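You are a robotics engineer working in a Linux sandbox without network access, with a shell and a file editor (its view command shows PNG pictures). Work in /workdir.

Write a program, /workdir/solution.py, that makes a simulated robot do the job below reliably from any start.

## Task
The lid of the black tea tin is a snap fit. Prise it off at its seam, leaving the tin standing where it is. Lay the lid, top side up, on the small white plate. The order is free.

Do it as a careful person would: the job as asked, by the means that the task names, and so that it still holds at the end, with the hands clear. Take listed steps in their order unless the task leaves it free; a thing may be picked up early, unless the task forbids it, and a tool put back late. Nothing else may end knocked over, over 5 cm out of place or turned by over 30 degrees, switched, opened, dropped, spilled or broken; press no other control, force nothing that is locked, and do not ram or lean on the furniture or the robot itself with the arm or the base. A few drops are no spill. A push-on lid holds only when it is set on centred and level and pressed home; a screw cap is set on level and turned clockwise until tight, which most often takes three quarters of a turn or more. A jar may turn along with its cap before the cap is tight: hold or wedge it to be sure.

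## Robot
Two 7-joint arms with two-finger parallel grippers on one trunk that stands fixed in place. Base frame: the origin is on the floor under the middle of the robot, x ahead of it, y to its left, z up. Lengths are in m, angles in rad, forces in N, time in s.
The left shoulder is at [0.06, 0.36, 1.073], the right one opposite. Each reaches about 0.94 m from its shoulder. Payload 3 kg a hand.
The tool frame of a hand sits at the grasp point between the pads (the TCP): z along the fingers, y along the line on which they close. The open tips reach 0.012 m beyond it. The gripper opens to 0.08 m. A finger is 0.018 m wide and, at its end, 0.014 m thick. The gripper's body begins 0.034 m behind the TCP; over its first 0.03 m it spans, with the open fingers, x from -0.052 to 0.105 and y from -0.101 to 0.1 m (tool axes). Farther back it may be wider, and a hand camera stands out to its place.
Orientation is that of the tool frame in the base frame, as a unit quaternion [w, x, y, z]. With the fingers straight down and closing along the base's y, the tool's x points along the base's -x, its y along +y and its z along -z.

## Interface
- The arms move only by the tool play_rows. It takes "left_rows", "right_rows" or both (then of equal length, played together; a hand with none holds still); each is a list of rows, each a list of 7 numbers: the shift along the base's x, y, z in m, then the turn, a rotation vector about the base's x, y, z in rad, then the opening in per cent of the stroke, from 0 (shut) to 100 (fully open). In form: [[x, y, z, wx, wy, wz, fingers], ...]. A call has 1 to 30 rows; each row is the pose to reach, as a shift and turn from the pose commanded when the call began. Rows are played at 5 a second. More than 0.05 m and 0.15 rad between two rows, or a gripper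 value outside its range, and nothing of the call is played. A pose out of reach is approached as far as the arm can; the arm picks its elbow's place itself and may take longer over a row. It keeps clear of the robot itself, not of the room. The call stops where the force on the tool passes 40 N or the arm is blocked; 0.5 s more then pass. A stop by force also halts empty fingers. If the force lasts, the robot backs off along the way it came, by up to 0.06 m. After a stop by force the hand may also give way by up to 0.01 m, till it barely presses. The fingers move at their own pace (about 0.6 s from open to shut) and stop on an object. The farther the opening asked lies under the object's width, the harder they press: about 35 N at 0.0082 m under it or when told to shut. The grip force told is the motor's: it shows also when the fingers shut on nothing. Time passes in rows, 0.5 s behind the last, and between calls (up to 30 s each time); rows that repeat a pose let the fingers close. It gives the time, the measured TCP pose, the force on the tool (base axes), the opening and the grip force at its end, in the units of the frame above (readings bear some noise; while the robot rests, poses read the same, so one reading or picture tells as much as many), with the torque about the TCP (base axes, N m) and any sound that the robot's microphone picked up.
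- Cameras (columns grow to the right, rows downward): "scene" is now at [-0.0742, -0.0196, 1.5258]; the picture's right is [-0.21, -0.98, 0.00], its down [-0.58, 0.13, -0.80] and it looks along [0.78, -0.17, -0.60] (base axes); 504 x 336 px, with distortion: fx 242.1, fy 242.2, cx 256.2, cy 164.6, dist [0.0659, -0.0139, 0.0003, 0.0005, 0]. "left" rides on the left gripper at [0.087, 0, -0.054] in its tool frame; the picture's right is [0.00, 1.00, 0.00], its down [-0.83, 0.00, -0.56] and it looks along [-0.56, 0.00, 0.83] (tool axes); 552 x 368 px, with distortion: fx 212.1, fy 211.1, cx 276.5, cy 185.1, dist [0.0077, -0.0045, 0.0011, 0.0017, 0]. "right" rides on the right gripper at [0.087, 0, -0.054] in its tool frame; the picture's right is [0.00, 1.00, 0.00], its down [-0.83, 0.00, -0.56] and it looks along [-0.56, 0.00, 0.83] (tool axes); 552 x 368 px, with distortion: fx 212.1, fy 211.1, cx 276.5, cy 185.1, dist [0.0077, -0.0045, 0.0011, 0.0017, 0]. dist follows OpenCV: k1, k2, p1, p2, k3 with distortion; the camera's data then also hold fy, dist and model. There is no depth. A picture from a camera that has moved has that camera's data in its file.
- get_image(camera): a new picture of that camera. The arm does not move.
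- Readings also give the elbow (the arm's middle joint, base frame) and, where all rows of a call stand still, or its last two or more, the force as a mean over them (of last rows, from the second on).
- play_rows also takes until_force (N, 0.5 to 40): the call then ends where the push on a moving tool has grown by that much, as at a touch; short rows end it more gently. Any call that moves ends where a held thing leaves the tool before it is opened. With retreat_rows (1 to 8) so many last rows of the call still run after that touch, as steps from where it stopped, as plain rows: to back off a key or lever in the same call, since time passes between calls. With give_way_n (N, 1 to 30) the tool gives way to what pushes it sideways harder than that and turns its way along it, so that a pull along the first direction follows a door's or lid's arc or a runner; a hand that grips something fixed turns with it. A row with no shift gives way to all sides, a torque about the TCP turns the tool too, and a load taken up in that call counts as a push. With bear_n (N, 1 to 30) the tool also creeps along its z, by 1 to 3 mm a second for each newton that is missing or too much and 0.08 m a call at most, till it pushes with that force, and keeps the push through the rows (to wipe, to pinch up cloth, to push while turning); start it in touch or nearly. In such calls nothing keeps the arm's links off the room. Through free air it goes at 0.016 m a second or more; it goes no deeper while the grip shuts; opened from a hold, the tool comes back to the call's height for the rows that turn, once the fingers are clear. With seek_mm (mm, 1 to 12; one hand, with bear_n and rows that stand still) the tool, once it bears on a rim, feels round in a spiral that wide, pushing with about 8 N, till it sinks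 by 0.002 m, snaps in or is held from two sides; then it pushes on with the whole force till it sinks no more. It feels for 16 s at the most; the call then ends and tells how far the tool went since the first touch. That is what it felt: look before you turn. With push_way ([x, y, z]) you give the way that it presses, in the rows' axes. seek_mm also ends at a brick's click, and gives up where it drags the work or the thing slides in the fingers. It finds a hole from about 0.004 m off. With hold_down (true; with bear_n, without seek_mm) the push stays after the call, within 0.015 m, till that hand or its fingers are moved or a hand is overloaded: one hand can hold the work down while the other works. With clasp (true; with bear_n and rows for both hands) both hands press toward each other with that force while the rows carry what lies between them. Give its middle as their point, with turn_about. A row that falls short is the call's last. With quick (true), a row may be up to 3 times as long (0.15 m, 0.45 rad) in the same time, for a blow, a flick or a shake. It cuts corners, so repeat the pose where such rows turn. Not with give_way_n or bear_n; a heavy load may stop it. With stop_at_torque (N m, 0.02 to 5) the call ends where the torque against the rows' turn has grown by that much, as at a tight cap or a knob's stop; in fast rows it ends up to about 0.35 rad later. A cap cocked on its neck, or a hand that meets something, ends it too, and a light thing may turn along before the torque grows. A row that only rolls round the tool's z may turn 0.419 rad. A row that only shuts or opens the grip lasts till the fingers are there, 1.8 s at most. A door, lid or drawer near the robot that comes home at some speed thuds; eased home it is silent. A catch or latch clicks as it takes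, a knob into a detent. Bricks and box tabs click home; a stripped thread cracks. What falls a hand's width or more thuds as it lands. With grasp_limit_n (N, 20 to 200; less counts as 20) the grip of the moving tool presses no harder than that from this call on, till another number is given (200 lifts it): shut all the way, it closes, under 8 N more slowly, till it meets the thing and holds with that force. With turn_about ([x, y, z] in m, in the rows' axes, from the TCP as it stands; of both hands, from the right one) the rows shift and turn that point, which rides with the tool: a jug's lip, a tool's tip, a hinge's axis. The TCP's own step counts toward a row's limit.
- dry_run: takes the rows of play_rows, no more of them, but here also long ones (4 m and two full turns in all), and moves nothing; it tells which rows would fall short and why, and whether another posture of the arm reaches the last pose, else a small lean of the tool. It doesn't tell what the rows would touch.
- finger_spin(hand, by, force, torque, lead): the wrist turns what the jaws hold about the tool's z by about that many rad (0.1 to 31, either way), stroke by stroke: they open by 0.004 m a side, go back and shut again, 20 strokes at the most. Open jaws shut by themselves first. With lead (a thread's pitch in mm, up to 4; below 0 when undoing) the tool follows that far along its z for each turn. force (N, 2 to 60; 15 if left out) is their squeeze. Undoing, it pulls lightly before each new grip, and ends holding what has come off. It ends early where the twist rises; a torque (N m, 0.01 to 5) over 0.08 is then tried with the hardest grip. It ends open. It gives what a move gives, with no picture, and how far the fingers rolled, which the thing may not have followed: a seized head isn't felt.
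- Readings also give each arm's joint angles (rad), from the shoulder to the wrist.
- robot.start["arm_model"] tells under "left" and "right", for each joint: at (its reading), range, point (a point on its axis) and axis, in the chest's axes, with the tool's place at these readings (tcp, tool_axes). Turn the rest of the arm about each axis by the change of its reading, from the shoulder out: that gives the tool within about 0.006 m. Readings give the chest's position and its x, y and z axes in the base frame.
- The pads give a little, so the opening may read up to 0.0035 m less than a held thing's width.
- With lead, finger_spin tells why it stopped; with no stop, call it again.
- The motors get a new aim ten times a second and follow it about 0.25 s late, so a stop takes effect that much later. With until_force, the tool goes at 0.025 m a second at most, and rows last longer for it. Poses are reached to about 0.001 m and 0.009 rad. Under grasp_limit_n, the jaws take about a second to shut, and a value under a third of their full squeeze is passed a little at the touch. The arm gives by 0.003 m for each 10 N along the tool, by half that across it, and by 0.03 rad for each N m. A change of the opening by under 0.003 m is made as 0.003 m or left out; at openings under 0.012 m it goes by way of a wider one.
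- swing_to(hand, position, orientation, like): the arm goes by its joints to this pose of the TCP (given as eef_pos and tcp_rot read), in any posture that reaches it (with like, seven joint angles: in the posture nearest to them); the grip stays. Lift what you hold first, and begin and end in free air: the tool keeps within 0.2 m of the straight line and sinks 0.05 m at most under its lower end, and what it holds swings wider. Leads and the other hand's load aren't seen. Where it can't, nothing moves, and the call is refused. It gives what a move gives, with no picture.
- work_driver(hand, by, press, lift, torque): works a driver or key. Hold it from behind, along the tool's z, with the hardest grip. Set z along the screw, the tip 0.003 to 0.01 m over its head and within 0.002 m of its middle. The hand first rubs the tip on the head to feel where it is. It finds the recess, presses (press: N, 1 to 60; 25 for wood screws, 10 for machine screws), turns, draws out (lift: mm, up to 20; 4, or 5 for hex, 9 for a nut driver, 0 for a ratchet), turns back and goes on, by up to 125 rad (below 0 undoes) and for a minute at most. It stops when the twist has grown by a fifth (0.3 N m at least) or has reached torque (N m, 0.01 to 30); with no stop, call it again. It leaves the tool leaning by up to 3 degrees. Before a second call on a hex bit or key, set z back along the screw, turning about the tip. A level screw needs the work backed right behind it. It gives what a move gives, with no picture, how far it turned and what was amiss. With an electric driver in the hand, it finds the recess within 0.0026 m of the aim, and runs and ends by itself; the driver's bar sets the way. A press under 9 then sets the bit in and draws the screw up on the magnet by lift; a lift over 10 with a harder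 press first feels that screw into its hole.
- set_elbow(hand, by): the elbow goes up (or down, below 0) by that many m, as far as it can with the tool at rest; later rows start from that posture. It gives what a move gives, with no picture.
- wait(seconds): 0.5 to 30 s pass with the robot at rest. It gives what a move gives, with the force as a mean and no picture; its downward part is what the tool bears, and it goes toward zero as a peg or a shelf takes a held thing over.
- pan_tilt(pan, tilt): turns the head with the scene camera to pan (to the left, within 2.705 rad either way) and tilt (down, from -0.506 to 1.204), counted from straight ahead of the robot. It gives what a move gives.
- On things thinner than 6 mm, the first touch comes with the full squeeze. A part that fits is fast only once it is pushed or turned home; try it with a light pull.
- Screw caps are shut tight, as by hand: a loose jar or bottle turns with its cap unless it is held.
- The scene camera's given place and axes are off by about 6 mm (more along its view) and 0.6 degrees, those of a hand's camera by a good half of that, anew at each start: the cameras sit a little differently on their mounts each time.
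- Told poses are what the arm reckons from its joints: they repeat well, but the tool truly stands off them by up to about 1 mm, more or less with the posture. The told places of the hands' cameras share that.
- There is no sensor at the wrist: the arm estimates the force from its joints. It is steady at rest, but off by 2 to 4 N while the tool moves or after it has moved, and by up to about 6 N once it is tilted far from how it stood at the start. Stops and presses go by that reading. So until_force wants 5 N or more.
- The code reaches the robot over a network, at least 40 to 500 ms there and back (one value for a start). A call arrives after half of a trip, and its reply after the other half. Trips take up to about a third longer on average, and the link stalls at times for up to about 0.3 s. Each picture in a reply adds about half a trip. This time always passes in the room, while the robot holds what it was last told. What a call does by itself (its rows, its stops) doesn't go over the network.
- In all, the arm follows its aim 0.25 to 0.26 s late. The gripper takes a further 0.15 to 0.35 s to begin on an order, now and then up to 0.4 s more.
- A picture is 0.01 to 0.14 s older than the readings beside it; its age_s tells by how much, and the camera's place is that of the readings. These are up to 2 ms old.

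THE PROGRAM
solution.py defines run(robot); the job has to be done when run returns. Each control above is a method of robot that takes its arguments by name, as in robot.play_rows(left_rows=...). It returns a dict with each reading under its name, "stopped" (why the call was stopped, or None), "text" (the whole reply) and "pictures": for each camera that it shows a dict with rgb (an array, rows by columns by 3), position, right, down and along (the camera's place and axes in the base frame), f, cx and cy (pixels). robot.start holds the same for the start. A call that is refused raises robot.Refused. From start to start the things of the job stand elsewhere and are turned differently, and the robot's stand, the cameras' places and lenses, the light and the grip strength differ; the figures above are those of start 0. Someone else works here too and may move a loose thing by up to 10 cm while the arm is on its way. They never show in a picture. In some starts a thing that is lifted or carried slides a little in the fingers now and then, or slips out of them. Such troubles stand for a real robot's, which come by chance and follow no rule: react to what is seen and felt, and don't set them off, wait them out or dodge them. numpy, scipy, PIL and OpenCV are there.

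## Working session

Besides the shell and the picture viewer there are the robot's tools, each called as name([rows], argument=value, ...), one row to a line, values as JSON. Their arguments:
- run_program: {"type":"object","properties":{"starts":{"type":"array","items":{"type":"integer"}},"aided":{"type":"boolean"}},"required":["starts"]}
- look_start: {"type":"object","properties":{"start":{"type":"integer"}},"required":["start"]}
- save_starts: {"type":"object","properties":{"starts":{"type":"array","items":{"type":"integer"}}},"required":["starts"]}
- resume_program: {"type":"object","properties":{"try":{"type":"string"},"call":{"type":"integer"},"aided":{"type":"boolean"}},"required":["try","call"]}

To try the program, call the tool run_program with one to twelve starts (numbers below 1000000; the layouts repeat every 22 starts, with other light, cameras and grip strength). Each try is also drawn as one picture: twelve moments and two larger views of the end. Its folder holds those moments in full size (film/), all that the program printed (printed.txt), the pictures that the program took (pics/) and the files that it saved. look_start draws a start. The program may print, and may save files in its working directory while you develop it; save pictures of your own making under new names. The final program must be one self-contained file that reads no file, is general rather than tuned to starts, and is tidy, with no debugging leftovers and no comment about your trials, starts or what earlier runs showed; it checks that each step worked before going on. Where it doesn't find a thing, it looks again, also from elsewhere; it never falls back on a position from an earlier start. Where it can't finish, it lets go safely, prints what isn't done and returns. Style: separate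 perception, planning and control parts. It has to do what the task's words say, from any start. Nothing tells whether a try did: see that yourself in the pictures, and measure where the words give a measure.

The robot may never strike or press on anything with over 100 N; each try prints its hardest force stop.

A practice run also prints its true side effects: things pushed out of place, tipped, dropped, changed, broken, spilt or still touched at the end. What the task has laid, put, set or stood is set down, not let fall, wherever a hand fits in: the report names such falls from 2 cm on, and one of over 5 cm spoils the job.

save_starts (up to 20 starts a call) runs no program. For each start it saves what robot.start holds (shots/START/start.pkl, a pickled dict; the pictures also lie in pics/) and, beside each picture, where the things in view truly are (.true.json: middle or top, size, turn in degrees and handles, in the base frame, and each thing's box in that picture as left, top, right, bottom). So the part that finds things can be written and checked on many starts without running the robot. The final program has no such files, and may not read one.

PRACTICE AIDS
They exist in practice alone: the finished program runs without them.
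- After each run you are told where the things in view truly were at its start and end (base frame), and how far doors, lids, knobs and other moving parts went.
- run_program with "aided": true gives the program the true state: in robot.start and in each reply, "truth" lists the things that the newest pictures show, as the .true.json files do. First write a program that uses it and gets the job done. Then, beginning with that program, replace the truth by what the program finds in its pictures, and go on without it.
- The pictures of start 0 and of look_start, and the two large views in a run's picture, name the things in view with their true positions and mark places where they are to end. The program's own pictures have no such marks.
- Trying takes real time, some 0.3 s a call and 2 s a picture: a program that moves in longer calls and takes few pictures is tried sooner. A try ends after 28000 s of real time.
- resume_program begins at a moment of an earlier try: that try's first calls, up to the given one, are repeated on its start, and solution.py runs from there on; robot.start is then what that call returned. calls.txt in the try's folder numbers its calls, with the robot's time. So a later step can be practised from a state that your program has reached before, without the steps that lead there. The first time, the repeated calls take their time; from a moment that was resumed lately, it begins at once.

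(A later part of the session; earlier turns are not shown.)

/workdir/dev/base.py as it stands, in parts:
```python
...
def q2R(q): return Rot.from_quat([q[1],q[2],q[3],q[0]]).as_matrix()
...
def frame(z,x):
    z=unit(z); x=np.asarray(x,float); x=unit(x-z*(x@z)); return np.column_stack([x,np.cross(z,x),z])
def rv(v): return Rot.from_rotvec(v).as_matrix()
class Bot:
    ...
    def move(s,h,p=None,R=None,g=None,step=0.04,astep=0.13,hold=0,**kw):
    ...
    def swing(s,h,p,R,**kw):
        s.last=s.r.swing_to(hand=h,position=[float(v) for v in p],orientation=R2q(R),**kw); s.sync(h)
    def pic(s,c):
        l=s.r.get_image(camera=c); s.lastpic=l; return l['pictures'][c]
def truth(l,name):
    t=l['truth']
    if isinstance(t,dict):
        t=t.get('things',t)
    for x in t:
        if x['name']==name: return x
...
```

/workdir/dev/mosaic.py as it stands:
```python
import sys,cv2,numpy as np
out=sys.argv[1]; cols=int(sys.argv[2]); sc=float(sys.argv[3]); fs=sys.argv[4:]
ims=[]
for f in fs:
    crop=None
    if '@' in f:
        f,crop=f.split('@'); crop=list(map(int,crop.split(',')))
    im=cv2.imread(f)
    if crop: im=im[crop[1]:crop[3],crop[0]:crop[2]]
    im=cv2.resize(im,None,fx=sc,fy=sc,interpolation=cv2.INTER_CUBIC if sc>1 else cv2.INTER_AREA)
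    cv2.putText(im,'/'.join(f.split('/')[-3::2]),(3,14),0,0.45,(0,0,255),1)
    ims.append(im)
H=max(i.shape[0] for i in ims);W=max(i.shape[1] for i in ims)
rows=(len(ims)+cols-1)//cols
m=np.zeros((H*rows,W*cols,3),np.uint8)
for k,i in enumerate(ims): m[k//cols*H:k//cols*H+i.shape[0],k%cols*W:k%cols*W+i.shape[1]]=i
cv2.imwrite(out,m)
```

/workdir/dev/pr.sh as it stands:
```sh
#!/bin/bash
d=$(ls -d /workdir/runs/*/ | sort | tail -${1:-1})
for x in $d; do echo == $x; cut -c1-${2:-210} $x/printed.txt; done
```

```bash
cd /workdir; cat >> dev/base.py <<'EOF'
def st(b,h,tag='',u=None):
    l=b.last
    ex=[x[:30] for x in l['text'].split('\n') if not x.startswith(('left','right','chest','head','clock'))]
    F=np.array(l[h+'_wrist_force']);T=np.array(l[h+'_torque']); e=(np.array(l[h+'_eef_pos'])-b.p[h])*1000
    w=Rot.from_matrix(q2R(l[h+'_tcp_rot'])@b.R[h].T).as_rotvec()
    if u is not None:
        B=np.array([u,np.cross(up,u),up]); F=B@F;T=B@T;e=B@e;w=B@w
    s=''
    for nme in('tea tin','lid'):
        t=truth(l,nme)
        if t: s+=' | %d %d %d y%d t%d'%(*[round(v*1000) for v in t['centre']],t['yaw'],t['tilt'])
    print('%s z%.4f e(%.1f %.1f %.1f) w%.3f F(%.1f %.1f %.1f) T(%.2f %.2f %.2f) o%.1f g%.0f'%(tag,l[h+'_eef_pos'][2],*e,w[1],*F,*T,l[h+'_opening']*1000,l[h+'_grasp_force'])+s,*ex)
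EOF
cat > dev/e6.py <<'EOF'
def run(robot):
    b=Bot(robot)
    t=truth(robot.start,'lid'); c=np.array(t['centre']); yaw=np.radians(t['yaw'])
    a=(yaw+np.pi/4)%(np.pi/2)-np.pi/4
    h='right'
    u=np.array([np.cos(a),np.sin(a),0]); m=np.cross(up,u)
    top=np.array([c[0],c[1],1.0064])
    th=np.radians(18); w=0.075
    z=u*np.sin(th)-up*np.cos(th); y=u*np.cos(th)+up*np.sin(th)
    R=frame(z,m)
    A=top+u*0.0318
    p=A-y*w/2-z*0.0122
    b.move('left',b.p['left']+[-0.05,0.2,0])
    b.move(h,p+up*0.06-u*0.008,R,g=w/0.08*100,hold=2); st(b,h,'above',u)
    b.move(h,p+up*0.002-u*0.008,R,step=0.01,hold=2); st(b,h,'low',u)
    b.move(h,p+up*0.002,R,step=0.002,hold=2); st(b,h,'in',u); b.pic(h)
    b.move(h,p-up*0.005,R,step=0.002,hold=2); st(b,h,'press',u)
    b.move(h,p-up*0.012,R,step=0.002,hold=2); st(b,h,'press',u)
    b.move(h,g=(w-0.004)/0.08*100,hold=4); st(b,h,'squeeze',u); b.pic(h)
    p0=b.p[h].copy(); A0=A-up*0.012
    ax=np.cross(up,u)
    for k in range(1,13):
        Q=rv(ax*0.015*k)
        b.move(h,A0+Q@(p0-A0),Q@R,hold=1); st(b,h,'rot %.3f'%(0.015*k),u)
        if 'pop' in b.last['text']: break
    b.pic(h)
    b.move(h,p0,R,astep=0.02,hold=1); st(b,h,'back',u)
    b.move(h,p,R,step=0.003,g=w/0.08*100+2,hold=2); st(b,h,'ease',u)
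    b.move(h,p+up*0.003-u*0.008,R,step=0.003,hold=1); st(b,h,'out',u)
    b.move(h,p+up*0.06-u*0.008,R,step=0.02,g=100); st(b,h,'up',u); b.pic(h)
    R=frame(-up,m)
    b.move(h,top+up*0.03,R,hold=1)
    b.move(h,top+up*0.009,R,step=0.003,hold=2); st(b,h,'on',u)
    b.move(h,g=0,hold=4); st(b,h,'shut',u)
    for k in range(5):
        b.move(h,b.p[h]+up*0.005,step=0.002,hold=1); st(b,h,'lift',u)
    b.pic(h)
    for k in range(3):
        b.last=robot.wait(seconds=5); st(b,h,'wait',u)
EOF
cat dev/base.py dev/e6.py > solution.py
```

```text
(no output)
```

run_program(starts=[4], aided=true)

```text
start 4: the program ran to its end; ended at 70 s after 39 calls; force stops 0; side effects: tea tin was pushed out of place; tea tin/cap is still touched; picture: runs/009_start4/film.png
truly, at the start (base frame, m): tea tin middle [0.644, -0.127, 0.946], turned 33.0 degrees; lid middle [0.644, -0.127, 0.997], turned 33.0 degrees; side plate middle [0.823, 0.273, 0.9], turned 82.0 degrees; gas range oven dial middle [0.555, 0.447, 0.803], turned to 0.0 degrees (shut 0.0, open 260.0); table spoon middle [0.802, -0.192, 0.895], turned -90.0 degrees
truly, at the end (base frame, m): tea tin middle [0.644, -0.128, 0.971], turned 33.0 degrees; lid middle [0.645, -0.128, 1.022], turned 33.0 degrees; side plate middle [0.823, 0.273, 0.9], turned 82.0 degrees; table spoon middle [0.802, -0.192, 0.895], turned -90.0 degrees; pot cabinet drawer middle [0.762, -0.118, 0.762], slid to 0.0 (shut 0.0, open 0.39); gas range oven dial middle [0.555, 0.447, 0.803], turned to 0.0 degrees (shut 0.0, open 260.0); gas range front right knob middle [0.555, 0.602, 0.803], turned to 0.0 degrees (shut 0.0, open 160.0)
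truly, parts that move: gas range oven dial turns from 0 (shut) to 260 (open) degrees: 0 at the start, 0 to 0 on the way, 0 at the end; gas range front right knob turns from 0 (shut) to 160 (open) degrees: 0 at the start, 0 to 0 on the way, 0 at the end; pot cabinet drawer slides from 0 (shut) to 390 (open) mm: 0 at the start, 0 to 0 on the way, 0 at the end
.1 g9 | 645 -127 947 y33 t1 | 646 -126 998 y33 t1
rot 0.120 z1.0092 e(1.9 -0.1 10.1) w-0.040 F(-0.3 -0.1 16.0) T(0.20 -1.05 0.14) o74.1 g9 | 645 -127 947 y33 t1 | 646 -126 998 y33 t1
rot 0.135 z1.0098 e(1.9 -0.1 10.1) w-0.041 F(0.2 0.2 15.3) T(0.23 -1.01 0.16) o74.1 g9 | 645 -127 947 y33 t1 | 646 -126 998 y33 t1
rot 0.150 z1.0106 e(1.5 -0.1 10.3) w-0.033 F(-1.3 0.0 17.0) T(0.18 -0.84 0.24) o73.7 g8 | 645 -127 947 y33 t1 | 645 -127 998 y33 t1
rot 0.165 z1.0111 e(1.5 -0.2 10.2) w-0.035 F(-1.0 0.1 16.0) T(0.16 -0.73 0.14) o73.3 g7 | 645 -127 947 y33 t1 | 645 -127 998 y33 t1
rot 0.180 z1.0119 e(1.8 -0.1 10.4) w-0.032 F(-0.9 0.2 17.0) T(0.10 -0.75 0.10) o73.3 g7 | 645 -127 947 y33 t1 | 645 -126 998 y33 t1
back z1.0052 e(1.3 -0.0 10.8) w-0.029 F(-3.7 0.4 16.9) T(0.22 -0.73 0.01) o73.3 g7 | 645 -127 947 y33 t0 | 645 -127 997 y33 t1
ease z1.0066 e(0.5 -0.0 0.2) w-0.002 F(-0.7 0.7 -1.2) T(0.06 -0.23 -0.04) o76.4 g0 | 644 -127 946 y33 t0 | 644 -127 997 y33 t0
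out z1.0095 e(-0.1 -0.2 0.1) w-0.001 F(-0.5 0.3 0.4) T(0.25 -0.11 -0.01) o76.4 g0 | 644 -127 946 y33 t0 | 644 -127 997 y33 t0
up z1.0662 e(-0.3 -0.1 -0.2) w0.001 F(-0.8 0.0 -0.1) T(0.07 -0.14 0.03) o79.4 g0 | 644 -127 946 y33 t0 | 644 -127 997 y33 t0
on z1.0160 e(0.3 0.5 0.6) w-0.002 F(-0.3 0.1 2.2) T(-0.09 -0.01 0.22) o79.4 g0 | 644 -127 946 y33 t0 | 644 -127 997 y33 t0
shut z1.0161 e(0.3 0.5 0.7) w-0.002 F(-0.1 0.2 2.2) T(-0.10 -0.02 0.22) o76.8 g26 | 644 -127 946 y33 t0 | 644 -127 997 y33 t0
lift z1.0195 e(-0.2 0.1 -0.9) w-0.002 F(-0.4 0.5 -1.1) T(-0.17 -0.07 0.06) o76.8 g27 | 644 -127 950 y33 t0 | 644 -127 1001 y33 t0
lift z1.0257 e(-0.1 0.1 0.3) w-0.000 F(-0.3 0.2 -1.4) T(-0.15 -0.07 0.09) o76.8 g26 | 644 -127 956 y33 t0 | 644 -127 1007 y33 t0
lift z1.0305 e(-0.1 0.1 0.1) w-0.002 F(-1.5 0.7 -2.7) T(-0.12 -0.31 0.10) o76.8 g27 | 644 -127 961 y33 t0 | 644 -128 1012 y33 t0
lift z1.0358 e(0.3 -0.2 0.4) w-0.002 F(-0.9 1.0 -2.9) T(-0.14 -0.20 -0.01) o76.8 g27 | 644 -128 966 y33 t0 | 644 -128 1017 y33 t0
lift z1.0409 e(0.0 -0.1 0.5) w-0.002 F(0.2 -0.1 -2.7) T(0.00 -0.07 -0.03) o76.8 g27 | 645 -128 971 y33 t0 | 645 -128 1022 y33 t0
wait z1.0407 e(0.0 -0.1 0.3) w-0.002 F(0.1 0.0 -2.7) T(-0.00 -0.08 -0.02) o76.8 g27 | 645 -128 971 y33 t0 | 645 -128 1022 y33 t0
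wait z1.0407 e(0.0 -0.1 0.3) w-0.002 F(0.1 -0.1 -2.7) T(-0.00 -0.08 -0.02) o76.8 g27 | 644 -128 971 y33 t0 | 645 -128 1022 y33 t0
wait z1.0407 e(0.0 -0.1 0.3) w-0.002 F(0.1 -0.1 -2.7) T(-0.01 -0.07 -0.02) o76.8 g27 | 644 -128 971 y33 t0 | 645 -128 1022 y33 t0
```

```bash
cd /workdir; dev/pr.sh | head -15; P=runs/009_start4/pics;  python3 dev/mosaic.py pics/a.png 3 1 $(ls $P/*.png | tail -5 | head -3)
```

```text
== /workdir/runs/009_start4/
above z1.0667 e(-0.0 0.1 0.3) w0.000 F(-1.5 -1.4 -0.5) T(0.16 -0.12 0.08) o74.9 g0 | 644 -127 946 y33 t0 | 644 -127 997 y33 t0
low z1.0087 e(-0.3 -0.1 0.3) w0.000 F(-1.4 0.3 0.2) T(0.12 -0.24 0.05) o74.9 g0 | 644 -127 946 y33 t0 | 644 -127 997 y33 t0
in z1.0086 e(-0.1 -0.1 0.2) w0.002 F(-1.3 0.5 0.6) T(0.03 -0.20 -0.07) o74.9 g0 | 644 -127 946 y33 t0 | 644 -127 997 y33 t0
press z1.0056 e(0.3 -0.1 4.2) w-0.009 F(-1.6 -0.8 6.7) T(0.06 -0.41 0.00) o75.2 g1 | 644 -127 947 y33 t0 | 644 -127 997 y33 t0
press z1.0048 e(1.4 -0.1 10.4) w-0.029 F(-2.3 -0.9 16.3) T(0.15 -0.89 0.12) o75.6 g3 | 645 -127 947 y33 t1 | 645 -126 998 y33 t1
squeeze z1.0051 e(1.3 -0.0 10.7) w-0.029 F(-3.0 -0.9 16.1) T(0.18 -0.76 -0.01) o73.7 g8 | 644 -127 947 y33 t0 | 645 -127 997 y33 t0
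rot 0.015 z1.0052 e(1.7 -0.1 10.2) w-0.039 F(-1.0 -0.9 15.1) T(0.21 -0.96 0.03) o73.7 g8 | 645 -127 947 y33 t1 | 645 -127 998 y33 t1
rot 0.030 z1.0055 e(2.0 -0.3 9.9) w-0.041 F(-0.2 -0.6 15.8) T(0.10 -1.11 -0.07) o73.7 g8 | 645 -127 947 y33 t1 | 645 -126 998 y33 t1
rot 0.045 z1.0060 e(1.7 -0.2 9.8) w-0.041 F(0.2 -1.2 15.2) T(0.18 -1.07 0.02) o74.1 g9 | 645 -127 947 y33 t1 | 645 -126 998 y33 t1
rot 0.060 z1.0066 e(2.1 -0.4 9.8) w-0.045 F(0.6 0.1 15.4) T(0.03 -1.06 -0.02) o74.1 g9 | 645 -127 947 y33 t1 | 646 -126 998 y33 t1
rot 0.075 z1.0073 e(2.0 -0.1 9.9) w-0.042 F(0.7 -0.4 16.7) T(0.14 -0.89 -0.04) o74.5 g10 | 645 -127 947 y33 t1 | 645 -126 998 y33 t1
rot 0.090 z1.0082 e(2.4 -0.1 10.2) w-0.039 F(0.1 -0.6 16.5) T(0.17 -0.95 -0.05) o74.1 g9 | 645 -127 947 y33 t1 | 646 -126 998 y33 t1
rot 0.105 z1.0087 e(2.0 -0.1 10.2) w-0.040 F(-0.5 -0.3 15.4) T(0.16 -1.01 0.04) o74.1 g9 | 645 -127 947 y33 t1 | 646 -126 998 y33 t1
rot 0.120 z1.0092 e(1.9 -0.1 10.1) w-0.040 F(-0.3 -0.1 16.0) T(0.20 -1.05 0.14) o74.1 g9 | 645 -127 947 y33 t1 | 646 -126 998 y33 t1
```

View /workdir/pics/a.png

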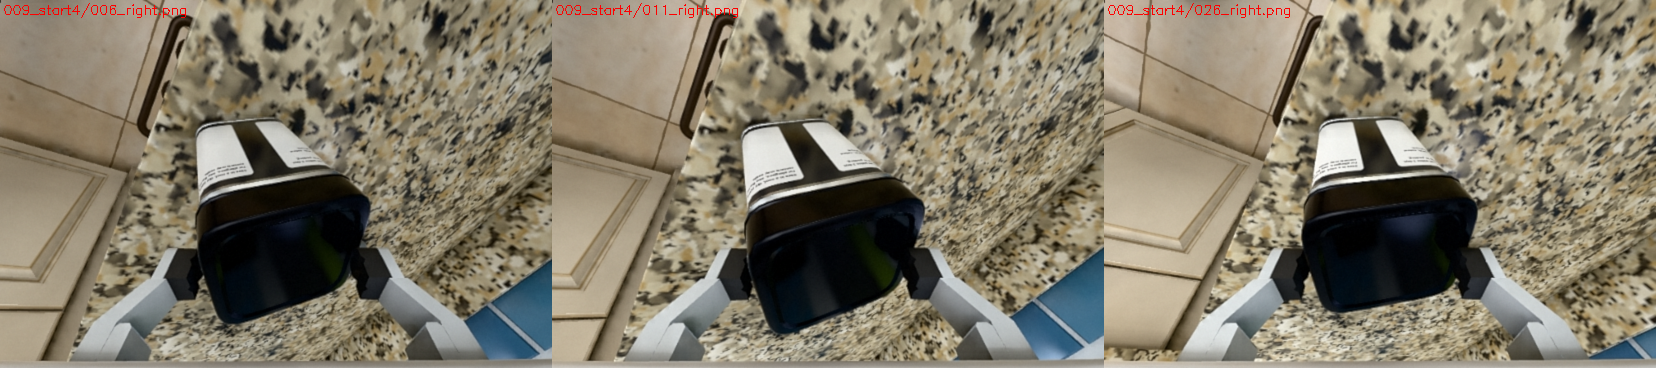

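```bash
cd /workdir; cat > dev/e7.py <<'EOF'
def attempt(b,h,u,thd,w,a,press,sq,pitch=0):
    t=truth(b.last,'lid'); c=np.array(t['centre']); m=np.cross(up,u)
    top=np.array([c[0],c[1],1.0064])
    th=np.radians(thd)
    z=u*np.sin(th)-up*np.cos(th); y=u*np.cos(th)+up*np.sin(th)
    R=frame(z,m)
    A=top+u*a
    p=A-y*w/2-z*0.0122
    print('attempt',thd,w,a,press,sq)
    b.move(h,p+up*0.06-u*0.008,R,g=w/0.08*100,hold=2)
    b.move(h,p+up*0.002-u*0.008,R,step=0.01,hold=1)
    b.move(h,p+up*0.002,R,step=0.002,hold=1)
    b.move(h,p-up*press,R,step=0.002,hold=2); st(b,h,'press',u)
    b.move(h,g=max(0,(w-sq))/0.08*100,hold=4); st(b,h,'squeeze',u)
    p0=b.p[h].copy(); A0=A-up*press
    ax=np.cross(up,u); pop=False
    for k in range(1,8):
        Q=rv(ax*0.02*k)
        b.move(h,A0+Q@(p0-A0),Q@R,hold=1); st(b,h,'rot %.3f'%(0.02*k),u)
        if 'pop' in b.last['text']: pop=True; break
    b.move(h,p0,R,astep=0.02,hold=1,g=w/0.08*100+2); st(b,h,'back',u)
    b.move(h,p,R,step=0.003,hold=2)
    b.move(h,p+up*0.003-u*0.008,R,step=0.003,hold=1)
    b.move(h,p+up*0.06-u*0.008,R,step=0.02,g=100); st(b,h,'up',u)
    return pop
def run(robot):
    b=Bot(robot)
    t=truth(robot.start,'lid'); c=np.array(t['centre']); yaw=np.radians(t['yaw'])
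    a=(yaw+np.pi/4)%(np.pi/2)-np.pi/4
    h='right'
    u=np.array([np.cos(a),np.sin(a),0]); m=np.cross(up,u)
    b.move('left',b.p['left']+[-0.05,0.2,0])
    for args in [(18,0.075,0.0318,0.018,0.008),(18,0.075,0.0318,0.022,0.02),(23,0.064,0.020,0.022,0.008)]:
        if attempt(b,h,u,*args): break
EOF
cat dev/base.py dev/e7.py > solution.py
```

```text
(no output)
```

run_program(starts=[4], aided=true)

```text
start 4: the program ran to its end; ended at 99 s after 49 calls; force stops 0; side effects: none; picture: runs/010_start4/film.png
truly, at the start (base frame, m): tea tin middle [0.644, -0.127, 0.946], turned 33.0 degrees; lid middle [0.644, -0.127, 0.997], turned 33.0 degrees; side plate middle [0.823, 0.273, 0.9], turned 82.0 degrees; gas range oven dial middle [0.555, 0.447, 0.803], turned to 0.0 degrees (shut 0.0, open 260.0); table spoon middle [0.802, -0.192, 0.895], turned -90.0 degrees
truly, at the end (base frame, m): tea tin middle [0.644, -0.128, 0.946], turned 34.0 degrees; lid middle [0.644, -0.128, 0.997], turned 34.0 degrees; side plate middle [0.823, 0.273, 0.9], turned 82.0 degrees; table spoon middle [0.802, -0.192, 0.895], turned -90.0 degrees; pot cabinet drawer middle [0.762, -0.118, 0.762], slid to 0.0 (shut 0.0, open 0.39); gas range oven dial middle [0.555, 0.447, 0.803], turned to 0.0 degrees (shut 0.0, open 260.0); gas range front right knob middle [0.555, 0.602, 0.803], turned to 0.0 degrees (shut 0.0, open 160.0)
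truly, parts that move: gas range oven dial turns from 0 (shut) to 260 (open) degrees: 0 at the start, 0 to 0 on the way, 0 at the end; gas range front right knob turns from 0 (shut) to 160 (open) degrees: 0 at the start, 0 to 0 on the way, 0 at the end; pot cabinet drawer slides from 0 (shut) to 390 (open) mm: 0 at the start, 0 to 0 on the way, 0 at the end
8 -0.5 19.7) w-0.069 F(1.9 1.3 28.4) T(0.02 -1.50 0.01) o69.5 g27 | 647 -126 948 y33 t3 | 649 -125 999 y33 t3
rot 0.060 z1.0062 e(5.0 -0.3 19.4) w-0.072 F(4.0 0.9 29.5) T(-0.01 -1.69 0.03) o69.2 g27 | 647 -126 948 y33 t3 | 650 -124 999 y33 t3
rot 0.080 z1.0067 e(5.2 -0.4 19.1) w-0.081 F(4.9 1.5 28.7) T(0.03 -1.75 0.09) o69.2 g27 | 647 -125 949 y33 t3 | 650 -124 999 y33 t4
rot 0.100 z1.0076 e(4.9 -0.4 19.2) w-0.077 F(3.6 2.1 28.7) T(-0.01 -1.84 0.04) o68.8 g27 | 647 -126 949 y33 t4 | 650 -124 999 y33 t4
rot 0.120 z1.0087 e(5.1 -0.7 19.6) w-0.080 F(3.4 2.2 28.0) T(0.09 -1.92 0.13) o68.0 g27 | 648 -125 949 y33 t4 | 651 -124 999 y33 t4
rot 0.140 z1.0093 e(6.0 -0.8 19.4) w-0.083 F(6.5 0.6 28.2) T(0.11 -2.17 0.12) o68.0 g27 | 648 -125 949 y33 t4 | 652 -123 1000 y33 t5
back z1.0032 e(2.5 -0.6 18.8) w-0.056 F(-1.9 0.3 28.5) T(0.10 -1.37 -0.06) o78.7 g5 | 649 -125 950 y33 t6 | 653 -122 1000 y33 t6
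up z1.0665 e(-0.2 0.0 0.1) w0.002 F(-0.6 -0.2 1.1) T(0.07 0.07 -0.03) o80.2 g0 | 643 -128 946 y33 t0 | 643 -128 997 y33 t0
attempt 23 0.064 0.02 0.022 0.008
press z1.0023 e(1.6 -0.3 19.2) w-0.058 F(-6.1 2.5 31.6) T(0.04 -1.23 0.11) o65.7 g5 | 644 -128 947 y33 t1 | 645 -127 998 y33 t1
squeeze z1.0032 e(1.2 -0.5 20.1) w-0.048 F(-8.2 1.6 32.3) T(0.09 -1.19 0.17) o62.7 g19 | 644 -128 947 y33 t0 | 644 -128 997 y33 t0
rot 0.020 z1.0038 e(1.0 -0.4 20.0) w-0.052 F(-6.4 1.3 31.5) T(0.21 -1.23 0.19) o62.3 g15 | 644 -128 947 y33 t0 | 644 -128 997 y33 t0
rot 0.040 z1.0042 e(1.8 -0.6 19.7) w-0.060 F(-4.6 1.3 30.8) T(0.30 -1.36 0.10) o61.9 g15 | 644 -128 947 y33 t0 | 644 -128 997 y33 t0
rot 0.060 z1.0047 e(2.2 -0.6 19.5) w-0.065 F(-1.9 1.5 30.9) T(0.17 -1.53 0.11) o61.9 g15 | 644 -128 947 y33 t0 | 645 -128 997 y33 t1
rot 0.080 z1.0053 e(2.9 -0.7 19.4) w-0.066 F(-1.2 2.4 29.9) T(0.15 -1.61 0.07) o61.9 g15 | 645 -128 947 y33 t1 | 645 -127 998 y33 t1
rot 0.100 z1.0061 e(2.4 -0.6 19.6) w-0.064 F(-2.4 2.7 29.6) T(0.09 -1.66 0.09) o62.3 g16 | 644 -128 947 y34 t1 | 645 -128 998 y34 t1
rot 0.120 z1.0065 e(2.8 -0.6 19.3) w-0.070 F(-0.3 2.1 28.6) T(0.22 -1.79 0.05) o62.3 g16 | 645 -128 947 y34 t1 | 645 -127 998 y34 t1
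rot 0.140 z1.0072 e(3.6 -0.8 19.3) w-0.078 F(-1.5 1.6 31.1) T(0.17 -1.68 0.03) o62.3 g16 | 645 -128 947 y34 t1 | 646 -127 998 y34 t2
back z1.0023 e(1.2 -0.7 19.2) w-0.056 F(-5.0 2.3 29.8) T(0.32 -1.34 0.08) o67.3 g4 | 645 -128 947 y34 t1 | 646 -127 998 y34 t1
up z1.0654 e(-0.2 -0.1 0.3) w0.001 F(-2.7 0.8 0.6) T(0.04 -0.25 -0.06) o80.2 g0 | 644 -128 946 y34 t0 | 644 -128 997 y34 t0
```

```bash
cd /workdir; dev/pr.sh | head -16
```

```text
== /workdir/runs/010_start4/
attempt 18 0.075 0.0318 0.018 0.008
press z1.0035 e(2.6 -0.3 15.1) w-0.049 F(-1.8 0.1 24.3) T(0.22 -1.17 0.18) o76.4 g4 | 645 -126 947 y33 t2 | 647 -126 998 y33 t2
squeeze z1.0041 e(2.1 -0.2 15.7) w-0.050 F(-2.1 0.1 25.2) T(0.10 -1.17 0.09) o73.3 g16 | 645 -127 947 y33 t1 | 645 -126 998 y33 t1
rot 0.020 z1.0046 e(3.2 -0.2 15.4) w-0.057 F(0.9 0.8 22.8) T(0.18 -1.43 0.03) o73.3 g16 | 645 -126 947 y33 t1 | 646 -126 998 y33 t1
rot 0.040 z1.0057 e(3.3 -0.3 15.7) w-0.058 F(-0.8 0.2 22.7) T(0.02 -1.38 -0.01) o71.1 g10 | 646 -126 948 y33 t2 | 647 -125 998 y33 t2
rot 0.060 z1.0068 e(2.4 -0.3 16.0) w-0.057 F(-0.1 -0.8 23.8) T(0.12 -1.43 0.03) o71.1 g11 | 646 -126 948 y33 t2 | 647 -125 998 y33 t2
rot 0.080 z1.0073 e(2.8 -0.2 15.7) w-0.059 F(1.0 -0.4 23.1) T(0.22 -1.38 -0.11) o71.1 g11 | 646 -126 948 y33 t2 | 647 -125 998 y33 t2
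rot 0.100 z1.0083 e(2.5 -0.3 15.9) w-0.058 F(0.4 -0.4 24.2) T(0.19 -1.38 -0.06) o71.4 g12 | 646 -126 948 y33 t2 | 647 -125 998 y33 t2
rot 0.120 z1.0093 e(2.9 -0.3 16.2) w-0.050 F(0.6 0.6 24.5) T(0.12 -1.34 0.04) o71.4 g12 | 646 -126 948 y33 t2 | 648 -125 998 y33 t2
rot 0.140 z1.0096 e(3.3 -0.3 15.7) w-0.054 F(0.2 1.4 24.1) T(0.07 -1.40 0.05) o71.4 g11 | 646 -126 948 y33 t2 | 648 -125 999 y33 t3
back z1.0041 e(2.1 -0.5 15.7) w-0.044 F(-2.6 0.4 24.1) T(0.18 -1.25 -0.03) o77.5 g4 | 647 -125 948 y33 t3 | 649 -124 999 y33 t3
up z1.0661 e(-0.5 0.2 -0.3) w0.000 F(-0.2 0.1 -0.1) T(0.08 -0.09 -0.03) o80.2 g0 | 644 -127 946 y33 t0 | 644 -127 997 y33 t0
attempt 18 0.075 0.0318 0.022 0.02
press z1.0033 e(2.8 -0.3 18.9) w-0.056 F(-1.4 1.5 28.4) T(0.01 -1.18 -0.05) o76.8 g4 | 646 -126 947 y33 t2 | 647 -126 998 y33 t2
squeeze z1.0046 e(2.2 -0.4 20.2) w-0.052 F(-4.1 0.9 31.9) T(0.15 -1.10 0.00) o70.3 g27 | 646 -126 948 y33 t2 | 647 -125 998 y33 t2
```

```bash
cd /workdir; cat > dev/e8.py <<'EOF'
def hold(b,c,n,m):
    base=np.array([c[0],c[1],0.89])
    th=np.radians(10)
    zl=-m*np.cos(th)-up*np.sin(th)
    RL=frame(zl,up)
    pl=base+up*0.055+m*0.02
    b.swing('left',pl-zl*0.10+up*0.08,RL)
    b.move('left',pl-zl*0.07,RL)
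    b.move('left',pl,RL,step=0.01,until_force=8)
    b.move('left',g=0,hold=5); st(b,'left','held')
def run(robot):
    b=Bot(robot)
    t=truth(robot.start,'lid'); c=np.array(t['centre']); yaw=np.radians(t['yaw'])
    a=(yaw+np.pi/4)%(np.pi/2)-np.pi/4
    h='right'
    u=np.array([np.cos(a),np.sin(a),0]); m=np.cross(up,u)
    hold(b,c,u,m)
    c=np.array(truth(b.last,'lid')['centre']); top=np.array([c[0],c[1],1.0064])
    ph=np.radians(12)
    R=frame(-up*np.cos(ph)+m*np.sin(ph),-m)
    top=top+up*0.0016
    b.move(h,top+up*0.05-m*0.02,R,hold=1)
    b.move(h,top+up*0.02,R,hold=1,step=0.01)
    b.move(h,top+up*0.009,R,step=0.003,hold=2); st(b,h,'on',u)
    b.move(h,g=0,hold=4); st(b,h,'shut',u)
    b.pic(h)
EOF
cat > dev/e9.py <<'EOF'
def run(robot):
    b=Bot(robot); b.g['left']=0;b.g['right']=0
    t=truth(robot.start,'lid'); c=np.array(t['centre']); yaw=np.radians(t['yaw'])
    a=(yaw+np.pi/4)%(np.pi/2)-np.pi/4
    h='right'
    u=np.array([np.cos(a),np.sin(a),0]); m=np.cross(up,u)
    if MODE=='pull':
        for k in range(16):
            b.move(h,b.p[h]+up*0.002,hold=1); st(b,h,'pull',u)
            if 'pop' in b.last['text'] or b.last['stopped']: break
    else:
        b.move(h,b.p[h]-up*0.006,step=0.002,hold=1); st(b,h,'press',u)
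        p0=b.p[h].copy(); R=b.R[h].copy(); A0=p0+u*0.039-up*0.012; ax=np.cross(up,u)
        for k in range(1,16):
            Q=rv(ax*0.012*k)
            b.move(h,A0+Q@(p0-A0),Q@R,hold=1); st(b,h,'rot %.3f'%(0.012*k),u)
            if 'pop' in b.last['text'] or b.last['stopped']: break
EOF
cat dev/base.py dev/e8.py > solution.py
```

```text
(no output)
```

run_program(starts=[4], aided=true)

```text
start 4: the program ran to its end; ended at 22 s after 9 calls; force stops 0; side effects: tea tin is still touched; tea tin/cap is still touched; picture: runs/011_start4/film.png
truly, at the start (base frame, m): tea tin middle [0.644, -0.127, 0.946], turned 33.0 degrees; lid middle [0.644, -0.127, 0.997], turned 33.0 degrees; side plate middle [0.823, 0.273, 0.9], turned 82.0 degrees; gas range oven dial middle [0.555, 0.447, 0.803], turned to 0.0 degrees (shut 0.0, open 260.0); table spoon middle [0.802, -0.192, 0.895], turned -90.0 degrees
truly, at the end (base frame, m): tea tin middle [0.644, -0.127, 0.947], turned 33.0 degrees; lid middle [0.644, -0.127, 0.997], turned 33.0 degrees; side plate middle [0.823, 0.273, 0.9], turned 82.0 degrees; table spoon middle [0.802, -0.192, 0.895], turned -90.0 degrees; pot cabinet drawer middle [0.762, -0.118, 0.762], slid to 0.0 (shut 0.0, open 0.39)
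truly, parts that move: gas range oven dial turns from 0 (shut) to 260 (open) degrees: 0 at the start, 0 to 0 on the way, 0 at the end; pot cabinet drawer slides from 0 (shut) to 390 (open) mm: 0 at the start, 0 to 0 on the way, 0 at the end
held z0.9459 e(-0.3 0.4 0.9) w-0.001 F(0.0 -0.1 -1.5) T(-0.18 -0.05 0.01) o73.3 g27 | 644 -127 947 y33 t0 | 644 -127 997 y33 t0
on z1.0175 e(-0.0 0.1 0.5) w-0.002 F(-1.0 -0.3 1.4) T(0.15 -0.21 0.11) o80.2 g0 | 644 -127 947 y33 t0 | 644 -127 997 y33 t0
shut z1.0175 e(-0.1 0.1 0.5) w0.001 F(-0.9 -0.3 0.8) T(0.14 -0.28 0.10) o76.8 g27 | 644 -127 947 y33 t0 | 644 -127 997 y33 t0
```

```bash
cd /workdir; tail -2 runs/011_start4/calls.txt; (cat dev/base.py; echo "MODE='rot'"; cat dev/e9.py) > solution.py
```

```text
8 21.6 s play_rows
9 21.8 s get_image
```

resume_program(try="011_start4", call=9, aided=true)

```text
start 4: the program ran to its end; ended at 32 s after 8 calls; force stops 0; side effects: tea tin is still touched; tea tin/cap is still touched; picture: runs/012_start4/film.png
truly, at the start (base frame, m): tea tin middle [0.644, -0.127, 0.946], turned 33.0 degrees; lid middle [0.644, -0.127, 0.997], turned 33.0 degrees; side plate middle [0.823, 0.273, 0.9], turned 82.0 degrees; gas range oven dial middle [0.555, 0.447, 0.803], turned to 0.0 degrees (shut 0.0, open 260.0); table spoon middle [0.802, -0.192, 0.895], turned -90.0 degrees
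truly, at the end (base frame, m): tea tin middle [0.641, -0.13, 0.947], turned 32.0 degrees; lid middle [0.641, -0.13, 0.997], turned 32.0 degrees; side plate middle [0.823, 0.273, 0.9], turned 82.0 degrees; table spoon middle [0.802, -0.192, 0.895], turned -90.0 degrees; pot cabinet drawer middle [0.762, -0.118, 0.762], slid to 0.0 (shut 0.0, open 0.39)
truly, parts that move: gas range oven dial turns from 0 (shut) to 260 (open) degrees: 0 at the start, 0 to 0 on the way, 0 at the end; pot cabinet drawer slides from 0 (shut) to 390 (open) mm: 0 at the start, 0 to 0 on the way, 0 at the end
press z1.0175 e(0.1 0.0 6.0) w-0.003 F(-4.2 0.7 11.7) T(0.14 -0.13 0.11) o76.8 g28 | 644 -127 946 y33 t0 | 644 -127 997 y33 t0
rot 0.012 z1.0175 e(0.2 0.0 5.5) w-0.009 F(-4.9 0.7 11.5) T(0.17 -0.49 0.13) o76.8 g27 | 644 -127 947 y33 t0 | 644 -127 997 y33 t0
rot 0.024 z1.0175 e(0.9 -0.2 5.1) w-0.017 F(-4.1 1.0 9.8) T(0.06 -0.59 0.12) o76.8 g27 | 644 -127 947 y33 t0 | 645 -127 997 y33 t0
rot 0.036 z1.0175 e(0.8 -0.2 4.6) w-0.027 F(-3.3 -0.1 9.9) T(0.07 -0.69 0.13) o76.8 g27 | 644 -127 947 y33 t0 | 645 -127 997 y33 t0
rot 0.048 z1.0174 e(1.0 -0.1 4.0) w-0.030 F(-2.9 -0.0 7.1) T(-0.03 -0.89 0.15) o76.8 g27 | 645 -127 947 y33 t1 | 645 -126 998 y33 t1
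rot 0.060 z1.0177 e(1.1 -0.2 3.9) w-0.034 F(-2.5 1.0 7.5) T(0.08 -1.20 0.10) o76.8 g27 | 645 -127 947 y33 t1 | 645 -126 998 y33 t1
rot 0.072 z1.0181 e(1.2 -0.2 3.8) w-0.038 F(-2.8 0.4 7.0) T(-0.05 -1.27 0.01) o76.8 g27 | 645 -127 947 y33 t1 | 645 -126 998 y33 t1
rot 0.084 z1.0263 e(0.0 0.0 0.0) w0.000 F(-1.3 0.8 3.3) T(0.15 -0.21 -0.04) o0.0 g21 | 635 -135 948 y32 t3 | 633 -137 999 y32 t3 stopped in row 2 (right hand):
```

```bash
cd /workdir; (cat dev/base.py; echo "MODE='pull'"; cat dev/e9.py) > solution.py
```

```text
(no output)
```

resume_program(try="011_start4", call=9, aided=true)

```text
start 4: the program ran to its end; ended at 32 s after 8 calls; force stops 0; side effects: tea tin is still touched; picture: runs/013_start4/film.png
truly, at the start (base frame, m): tea tin middle [0.644, -0.127, 0.946], turned 33.0 degrees; lid middle [0.644, -0.127, 0.997], turned 33.0 degrees; side plate middle [0.823, 0.273, 0.9], turned 82.0 degrees; gas range oven dial middle [0.555, 0.447, 0.803], turned to 0.0 degrees (shut 0.0, open 260.0); table spoon middle [0.802, -0.192, 0.895], turned -90.0 degrees
truly, at the end (base frame, m): tea tin middle [0.644, -0.127, 0.947], turned 33.0 degrees; lid middle [0.644, -0.127, 0.997], turned 33.0 degrees; side plate middle [0.823, 0.273, 0.9], turned 82.0 degrees; table spoon middle [0.802, -0.192, 0.895], turned -90.0 degrees; pot cabinet drawer middle [0.762, -0.118, 0.762], slid to 0.0 (shut 0.0, open 0.39)
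truly, parts that move: gas range oven dial turns from 0 (shut) to 260 (open) degrees: 0 at the start, 0 to 0 on the way, 0 at the end; pot cabinet drawer slides from 0 (shut) to 390 (open) mm: 0 at the start, 0 to 0 on the way, 0 at the end
pull z1.0180 e(0.1 -0.1 -1.4) w0.000 F(-0.4 -0.7 -3.1) T(0.11 -0.26 0.09) o76.8 g27 | 644 -127 947 y33 t0 | 644 -127 998 y33 t0
pull z1.0189 e(0.1 0.0 -2.5) w-0.001 F(-0.8 -1.1 -6.0) T(0.11 -0.30 0.05) o76.8 g28 | 644 -127 948 y33 t0 | 644 -127 999 y33 t0
pull z1.0204 e(0.1 0.0 -3.0) w0.000 F(-0.6 -1.6 -8.2) T(0.08 -0.33 -0.04) o76.8 g26 | 644 -127 949 y33 t0 | 644 -127 1000 y33 t0
pull z1.0216 e(0.4 0.1 -3.8) w-0.003 F(-0.8 -2.3 -10.0) T(0.11 -0.40 0.00) o76.8 g27 | 644 -127 951 y33 t1 | 644 -127 1001 y33 t1
pull z1.0229 e(0.2 0.3 -4.5) w0.000 F(-1.3 -1.9 -11.6) T(0.07 -0.38 0.01) o76.8 g27 | 645 -128 952 y33 t1 | 644 -127 1003 y33 t1
pull z1.0247 e(0.2 0.6 -4.7) w-0.002 F(-0.9 -1.4 -13.9) T(0.09 -0.31 -0.02) o76.8 g27 | 645 -128 954 y33 t2 | 644 -127 1004 y33 t2
pull z1.0259 e(-0.3 0.3 -5.5) w-0.002 F(-0.7 -0.6 -15.4) T(0.11 -0.24 -0.04) o76.8 g27 | 645 -129 955 y33 t2 | 644 -127 1005 y33 t2
pull z1.0341 e(0.0 0.0 0.0) w0.000 F(-1.5 1.0 0.6) T(-0.08 -0.19 0.06) o52.8 g0 | 644 -127 947 y33 t0 | 644 -127 997 y33 t0 stopped in row 2 (right hand):
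```

```bash
cd /workdir; cat > dev/e10.py <<'EOF'
def run(robot):
    b=Bot(robot)
    t=truth(robot.start,'lid'); c=np.array(t['centre']); yaw=np.radians(t['yaw'])
    a=(yaw+np.pi/4)%(np.pi/2)-np.pi/4
    u=np.array([np.cos(a),np.sin(a),0]); m=np.cross(up,u)
    top=np.array([c[0],c[1],1.0064]); base=np.array([c[0],c[1],0.89])
    RL=frame(-up,u)
    b.swing('left',top+u*AOFF+up*0.08,RL)
    b.move('left',top+u*AOFF+up*0.016,RL,g=0,hold=3,step=0.02)
    b.move('left',top+u*AOFF+up*(0.0122-0.012),step=0.003,hold=2); st(b,'left','press',u)
    h='right'
    th=np.radians(35)
    zr=u*np.cos(th)-up*np.sin(th)
    RR=frame(zr,up)
    pr=base+up*0.090-u*0.07
    b.swing(h,pr-u*0.06+up*0.05,RR)
    b.move(h,pr,RR,g=0,hold=3)
    b.move(h,base+up*0.090-u*0.0525,step=0.003,hold=1); st(b,h,'in',u)
    for k in range(24):
        b.move(h,b.p[h]+up*0.001-u*(0.0002 if k>5 else 0),hold=1)
        if k>2: st(b,h,'up',u); print('        left F',np.array([u,m,up])@np.array(b.last['left_wrist_force']))
        if 'pop' in b.last['text']: break
EOF
(cat dev/base.py; echo "AOFF=0.036"; cat dev/e10.py) > solution.py
```

```text
(no output)
```

run_program(starts=[4], aided=true)

```text
start 4: the program ran to its end; ended at 44 s after 30 calls; force stops 0; side effects: tea tin/cap is still touched; picture: runs/014_start4/film.png
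truly, at the start (base frame, m): tea tin middle [0.644, -0.127, 0.946], turned 33.0 degrees; lid middle [0.644, -0.127, 0.997], turned 33.0 degrees; side plate middle [0.823, 0.273, 0.9], turned 82.0 degrees; gas range oven dial middle [0.555, 0.447, 0.803], turned to 0.0 degrees (shut 0.0, open 260.0); table spoon middle [0.802, -0.192, 0.895], turned -90.0 degrees
truly, at the end (base frame, m): tea tin middle [0.644, -0.127, 0.947], turned 33.0 degrees; lid middle [0.644, -0.127, 0.997], turned 33.0 degrees; side plate middle [0.823, 0.273, 0.9], turned 82.0 degrees; table spoon middle [0.802, -0.192, 0.895], turned -90.0 degrees; pot cabinet drawer middle [0.762, -0.118, 0.762], slid to 0.0 (shut 0.0, open 0.39)
truly, parts that move: gas range oven dial turns from 0 (shut) to 260 (open) degrees: 0 at the start, 0 to 0 on the way, 0 at the end; pot cabinet drawer slides from 0 (shut) to 390 (open) mm: 0 at the start, 0 to 0 on the way, 0 at the end
0.9891 e(-0.4 -0.6 -0.9) w0.004 F(-5.0 -0.8 -3.7) T(0.06 -0.18 -0.03) o0.0 g21 | 645 -127 947 y33 t1 | 646 -126 998 y33 t1
        left F [ 3.9909  0.27   18.    ]
up z0.9922 e(-0.9 -0.3 1.2) w-0.001 F(-7.3 -0.6 0.8) T(0.13 -0.25 -0.06) o0.0 g21 | 645 -127 947 y33 t1 | 646 -127 998 y33 t1
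        left F [ 3.9615  0.4083 17.5   ]
up z0.9925 e(-0.9 -0.2 0.5) w-0.001 F(-6.6 -0.7 0.6) T(0.14 -0.30 -0.04) o0.0 g21 | 645 -127 947 y33 t1 | 645 -127 998 y33 t1
        left F [ 3.2655  0.6218 17.5   ]
up z0.9939 e(-0.9 0.3 0.9) w-0.001 F(-5.7 -0.3 0.4) T(0.04 -0.28 -0.04) o0.0 g21 | 645 -127 947 y33 t1 | 645 -127 998 y33 t1
        left F [ 2.9888  0.563  17.5   ]
up z0.9953 e(-0.9 0.9 1.3) w-0.001 F(-5.8 -0.3 -0.4) T(0.01 -0.31 -0.03) o0.0 g21 | 645 -127 947 y33 t1 | 645 -127 998 y33 t1
        left F [ 2.7078  0.8647 17.6   ]
up z0.9953 e(-0.7 0.9 0.3) w-0.001 F(-5.8 -0.3 -0.4) T(0.01 -0.31 -0.03) o0.0 g21 | 645 -127 947 y33 t1 | 645 -127 998 y33 t1
        left F [ 2.7917  0.8103 17.6   ]
up z0.9960 e(-0.9 -0.1 0.0) w-0.001 F(-3.8 -0.2 0.0) T(0.07 -0.17 -0.16) o0.0 g21 | 645 -127 947 y33 t0 | 645 -127 997 y33 t0
        left F [ 1.8441  1.1872 17.8   ]
up z0.9970 e(-0.6 -0.6 0.0) w0.002 F(-3.9 -0.5 0.3) T(0.15 -0.18 -0.19) o0.0 g21 | 645 -127 947 y33 t0 | 645 -127 997 y33 t0
        left F [ 1.7896  1.1033 17.8   ]
up z0.9985 e(-0.3 -1.0 0.5) w0.002 F(-4.4 -0.2 1.1) T(0.14 -0.10 -0.19) o0.0 g21 | 645 -127 947 y33 t0 | 645 -127 997 y33 t0
        left F [ 1.9574  0.9944 17.7   ]
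up z0.9991 e(-0.6 -0.4 0.1) w-0.001 F(-3.4 -0.2 0.7) T(0.14 -0.17 -0.24) o0.0 g22 | 644 -127 947 y33 t0 | 644 -127 997 y33 t0
        left F [ 0.7037  1.4508 18.    ]
up z1.0005 e(-0.5 -0.7 0.5) w0.002 F(-3.7 -0.6 0.6) T(0.09 -0.21 -0.16) o0.0 g21 | 645 -127 947 y33 t0 | 645 -127 997 y33 t0
        left F [ 1.0936  1.3168 17.9   ]
up z1.0008 e(-0.6 -0.4 -0.2) w-0.001 F(-2.6 -0.6 0.9) T(0.12 -0.18 -0.13) o0.0 g21 | 644 -127 947 y33 t0 | 644 -127 997 y33 t0
        left F [ 0.4815  1.4759 18.    ]
up z1.0018 e(-0.6 -0.4 -0.2) w-0.001 F(-2.1 -0.5 1.1) T(0.11 -0.11 -0.09) o0.0 g21 | 644 -127 947 y33 t0 | 644 -127 997 y33 t0
        left F [ 0.5654  1.4214 18.    ]
up z1.0029 e(-0.1 -0.1 -0.1) w-0.001 F(-1.8 -0.2 0.8) T(0.10 -0.03 -0.15) o0.0 g21 | 644 -127 947 y33 t0 | 644 -127 997 y33 t0
        left F [ 0.561   1.7819 17.8   ]
up z1.0041 e(-0.6 0.1 0.1) w-0.001 F(-1.6 -0.4 0.0) T(0.06 -0.06 -0.08) o0.0 g21 | 644 -127 947 y33 t0 | 644 -127 997 y33 t0
        left F [ 0.5066  1.6981 17.8   ]
```

```bash
cd /workdir; dev/pr.sh | head -13 | grep -v left; head -4 runs/014_start4/calls.txt; cat > dev/e11.py <<'EOF'
def run(robot):
    b=Bot(robot); b.g['left']=0
    t=truth(robot.start,'lid'); c=np.array(t['centre']); yaw=np.radians(t['yaw'])
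    a=(yaw+np.pi/4)%(np.pi/2)-np.pi/4
    u=np.array([np.cos(a),np.sin(a),0]); m=np.cross(up,u)
    top=np.array([c[0],c[1],1.0064]); base=np.array([c[0],c[1],0.89])
    h='right'
    th=np.radians(12)
    zr=u*np.cos(th)-up*np.sin(th)
    RR=frame(zr,up)
    pr=base+up*0.086-u*0.07
    b.swing(h,pr-u*0.06+up*0.05,RR)
    b.move(h,pr,RR,g=0,hold=3)
    b.move(h,base+up*0.086-u*0.052,step=0.003,hold=1); st(b,h,'in',u)
    b.move(h,base+up*0.086-u*0.050,step=0.003,hold=1); st(b,h,'in',u)
    for k in range(28):
        b.move(h,b.p[h]+up*0.001,hold=1)
        if k>3 and (k%2 or b.last[h+'_wrist_force'][2]<-6 or 'pop' in b.last['text']): st(b,h,'L%s'%np.round(np.array([u,up])@np.array(b.last['left_wrist_force']),1),u)
        if 'pop' in b.last['text']: break
EOF
(cat dev/base.py; cat dev/e11.py) > solution.py
```

```text
== /workdir/runs/014_start4/
press z1.0186 e(-0.5 -0.3 12.0) w-0.007 F(-0.4 2.0 18.0) T(0.16 -0.14 0.12) o0.0 g21 | 644 -127 947 y33 t0 | 644 -127 997 y33 t0
in z0.9796 e(0.2 -0.4 -0.4) w-0.001 F(-2.3 -0.1 1.1) T(0.11 0.00 0.02) o0.0 g21 | 644 -127 947 y33 t0 | 644 -127 997 y33 t0
up z0.9843 e(0.0 0.2 0.3) w0.002 F(-2.2 0.0 0.2) T(0.08 -0.21 -0.01) o0.0 g21 | 644 -127 947 y33 t0 | 644 -127 997 y33 t0
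up z0.9847 e(0.5 0.0 -0.3) w-0.001 F(-2.9 -0.3 0.2) T(0.11 -0.22 0.06) o0.0 g21 | 644 -127 947 y33 t0 | 644 -127 997 y33 t0
up z0.9860 e(-0.2 -0.9 0.0) w0.002 F(-3.0 -0.2 0.4) T(0.09 -0.21 0.02) o0.0 g21 | 644 -127 947 y33 t0 | 644 -127 997 y33 t0
up z0.9865 e(0.2 -0.7 -0.5) w0.002 F(-2.8 -0.7 -0.9) T(0.10 -0.22 0.00) o0.0 g21 | 645 -127 947 y33 t0 | 645 -127 997 y33 t0
up z0.9873 e(-0.3 -0.5 -0.7) w0.002 F(-3.0 -1.0 -2.1) T(0.07 -0.17 0.01) o0.0 g22 | 645 -127 947 y33 t1 | 645 -127 998 y33 t1
1 3.8 s swing_to
2 6.0 s play_rows
3 8.4 s play_rows
4 12.6 s swing_to
```

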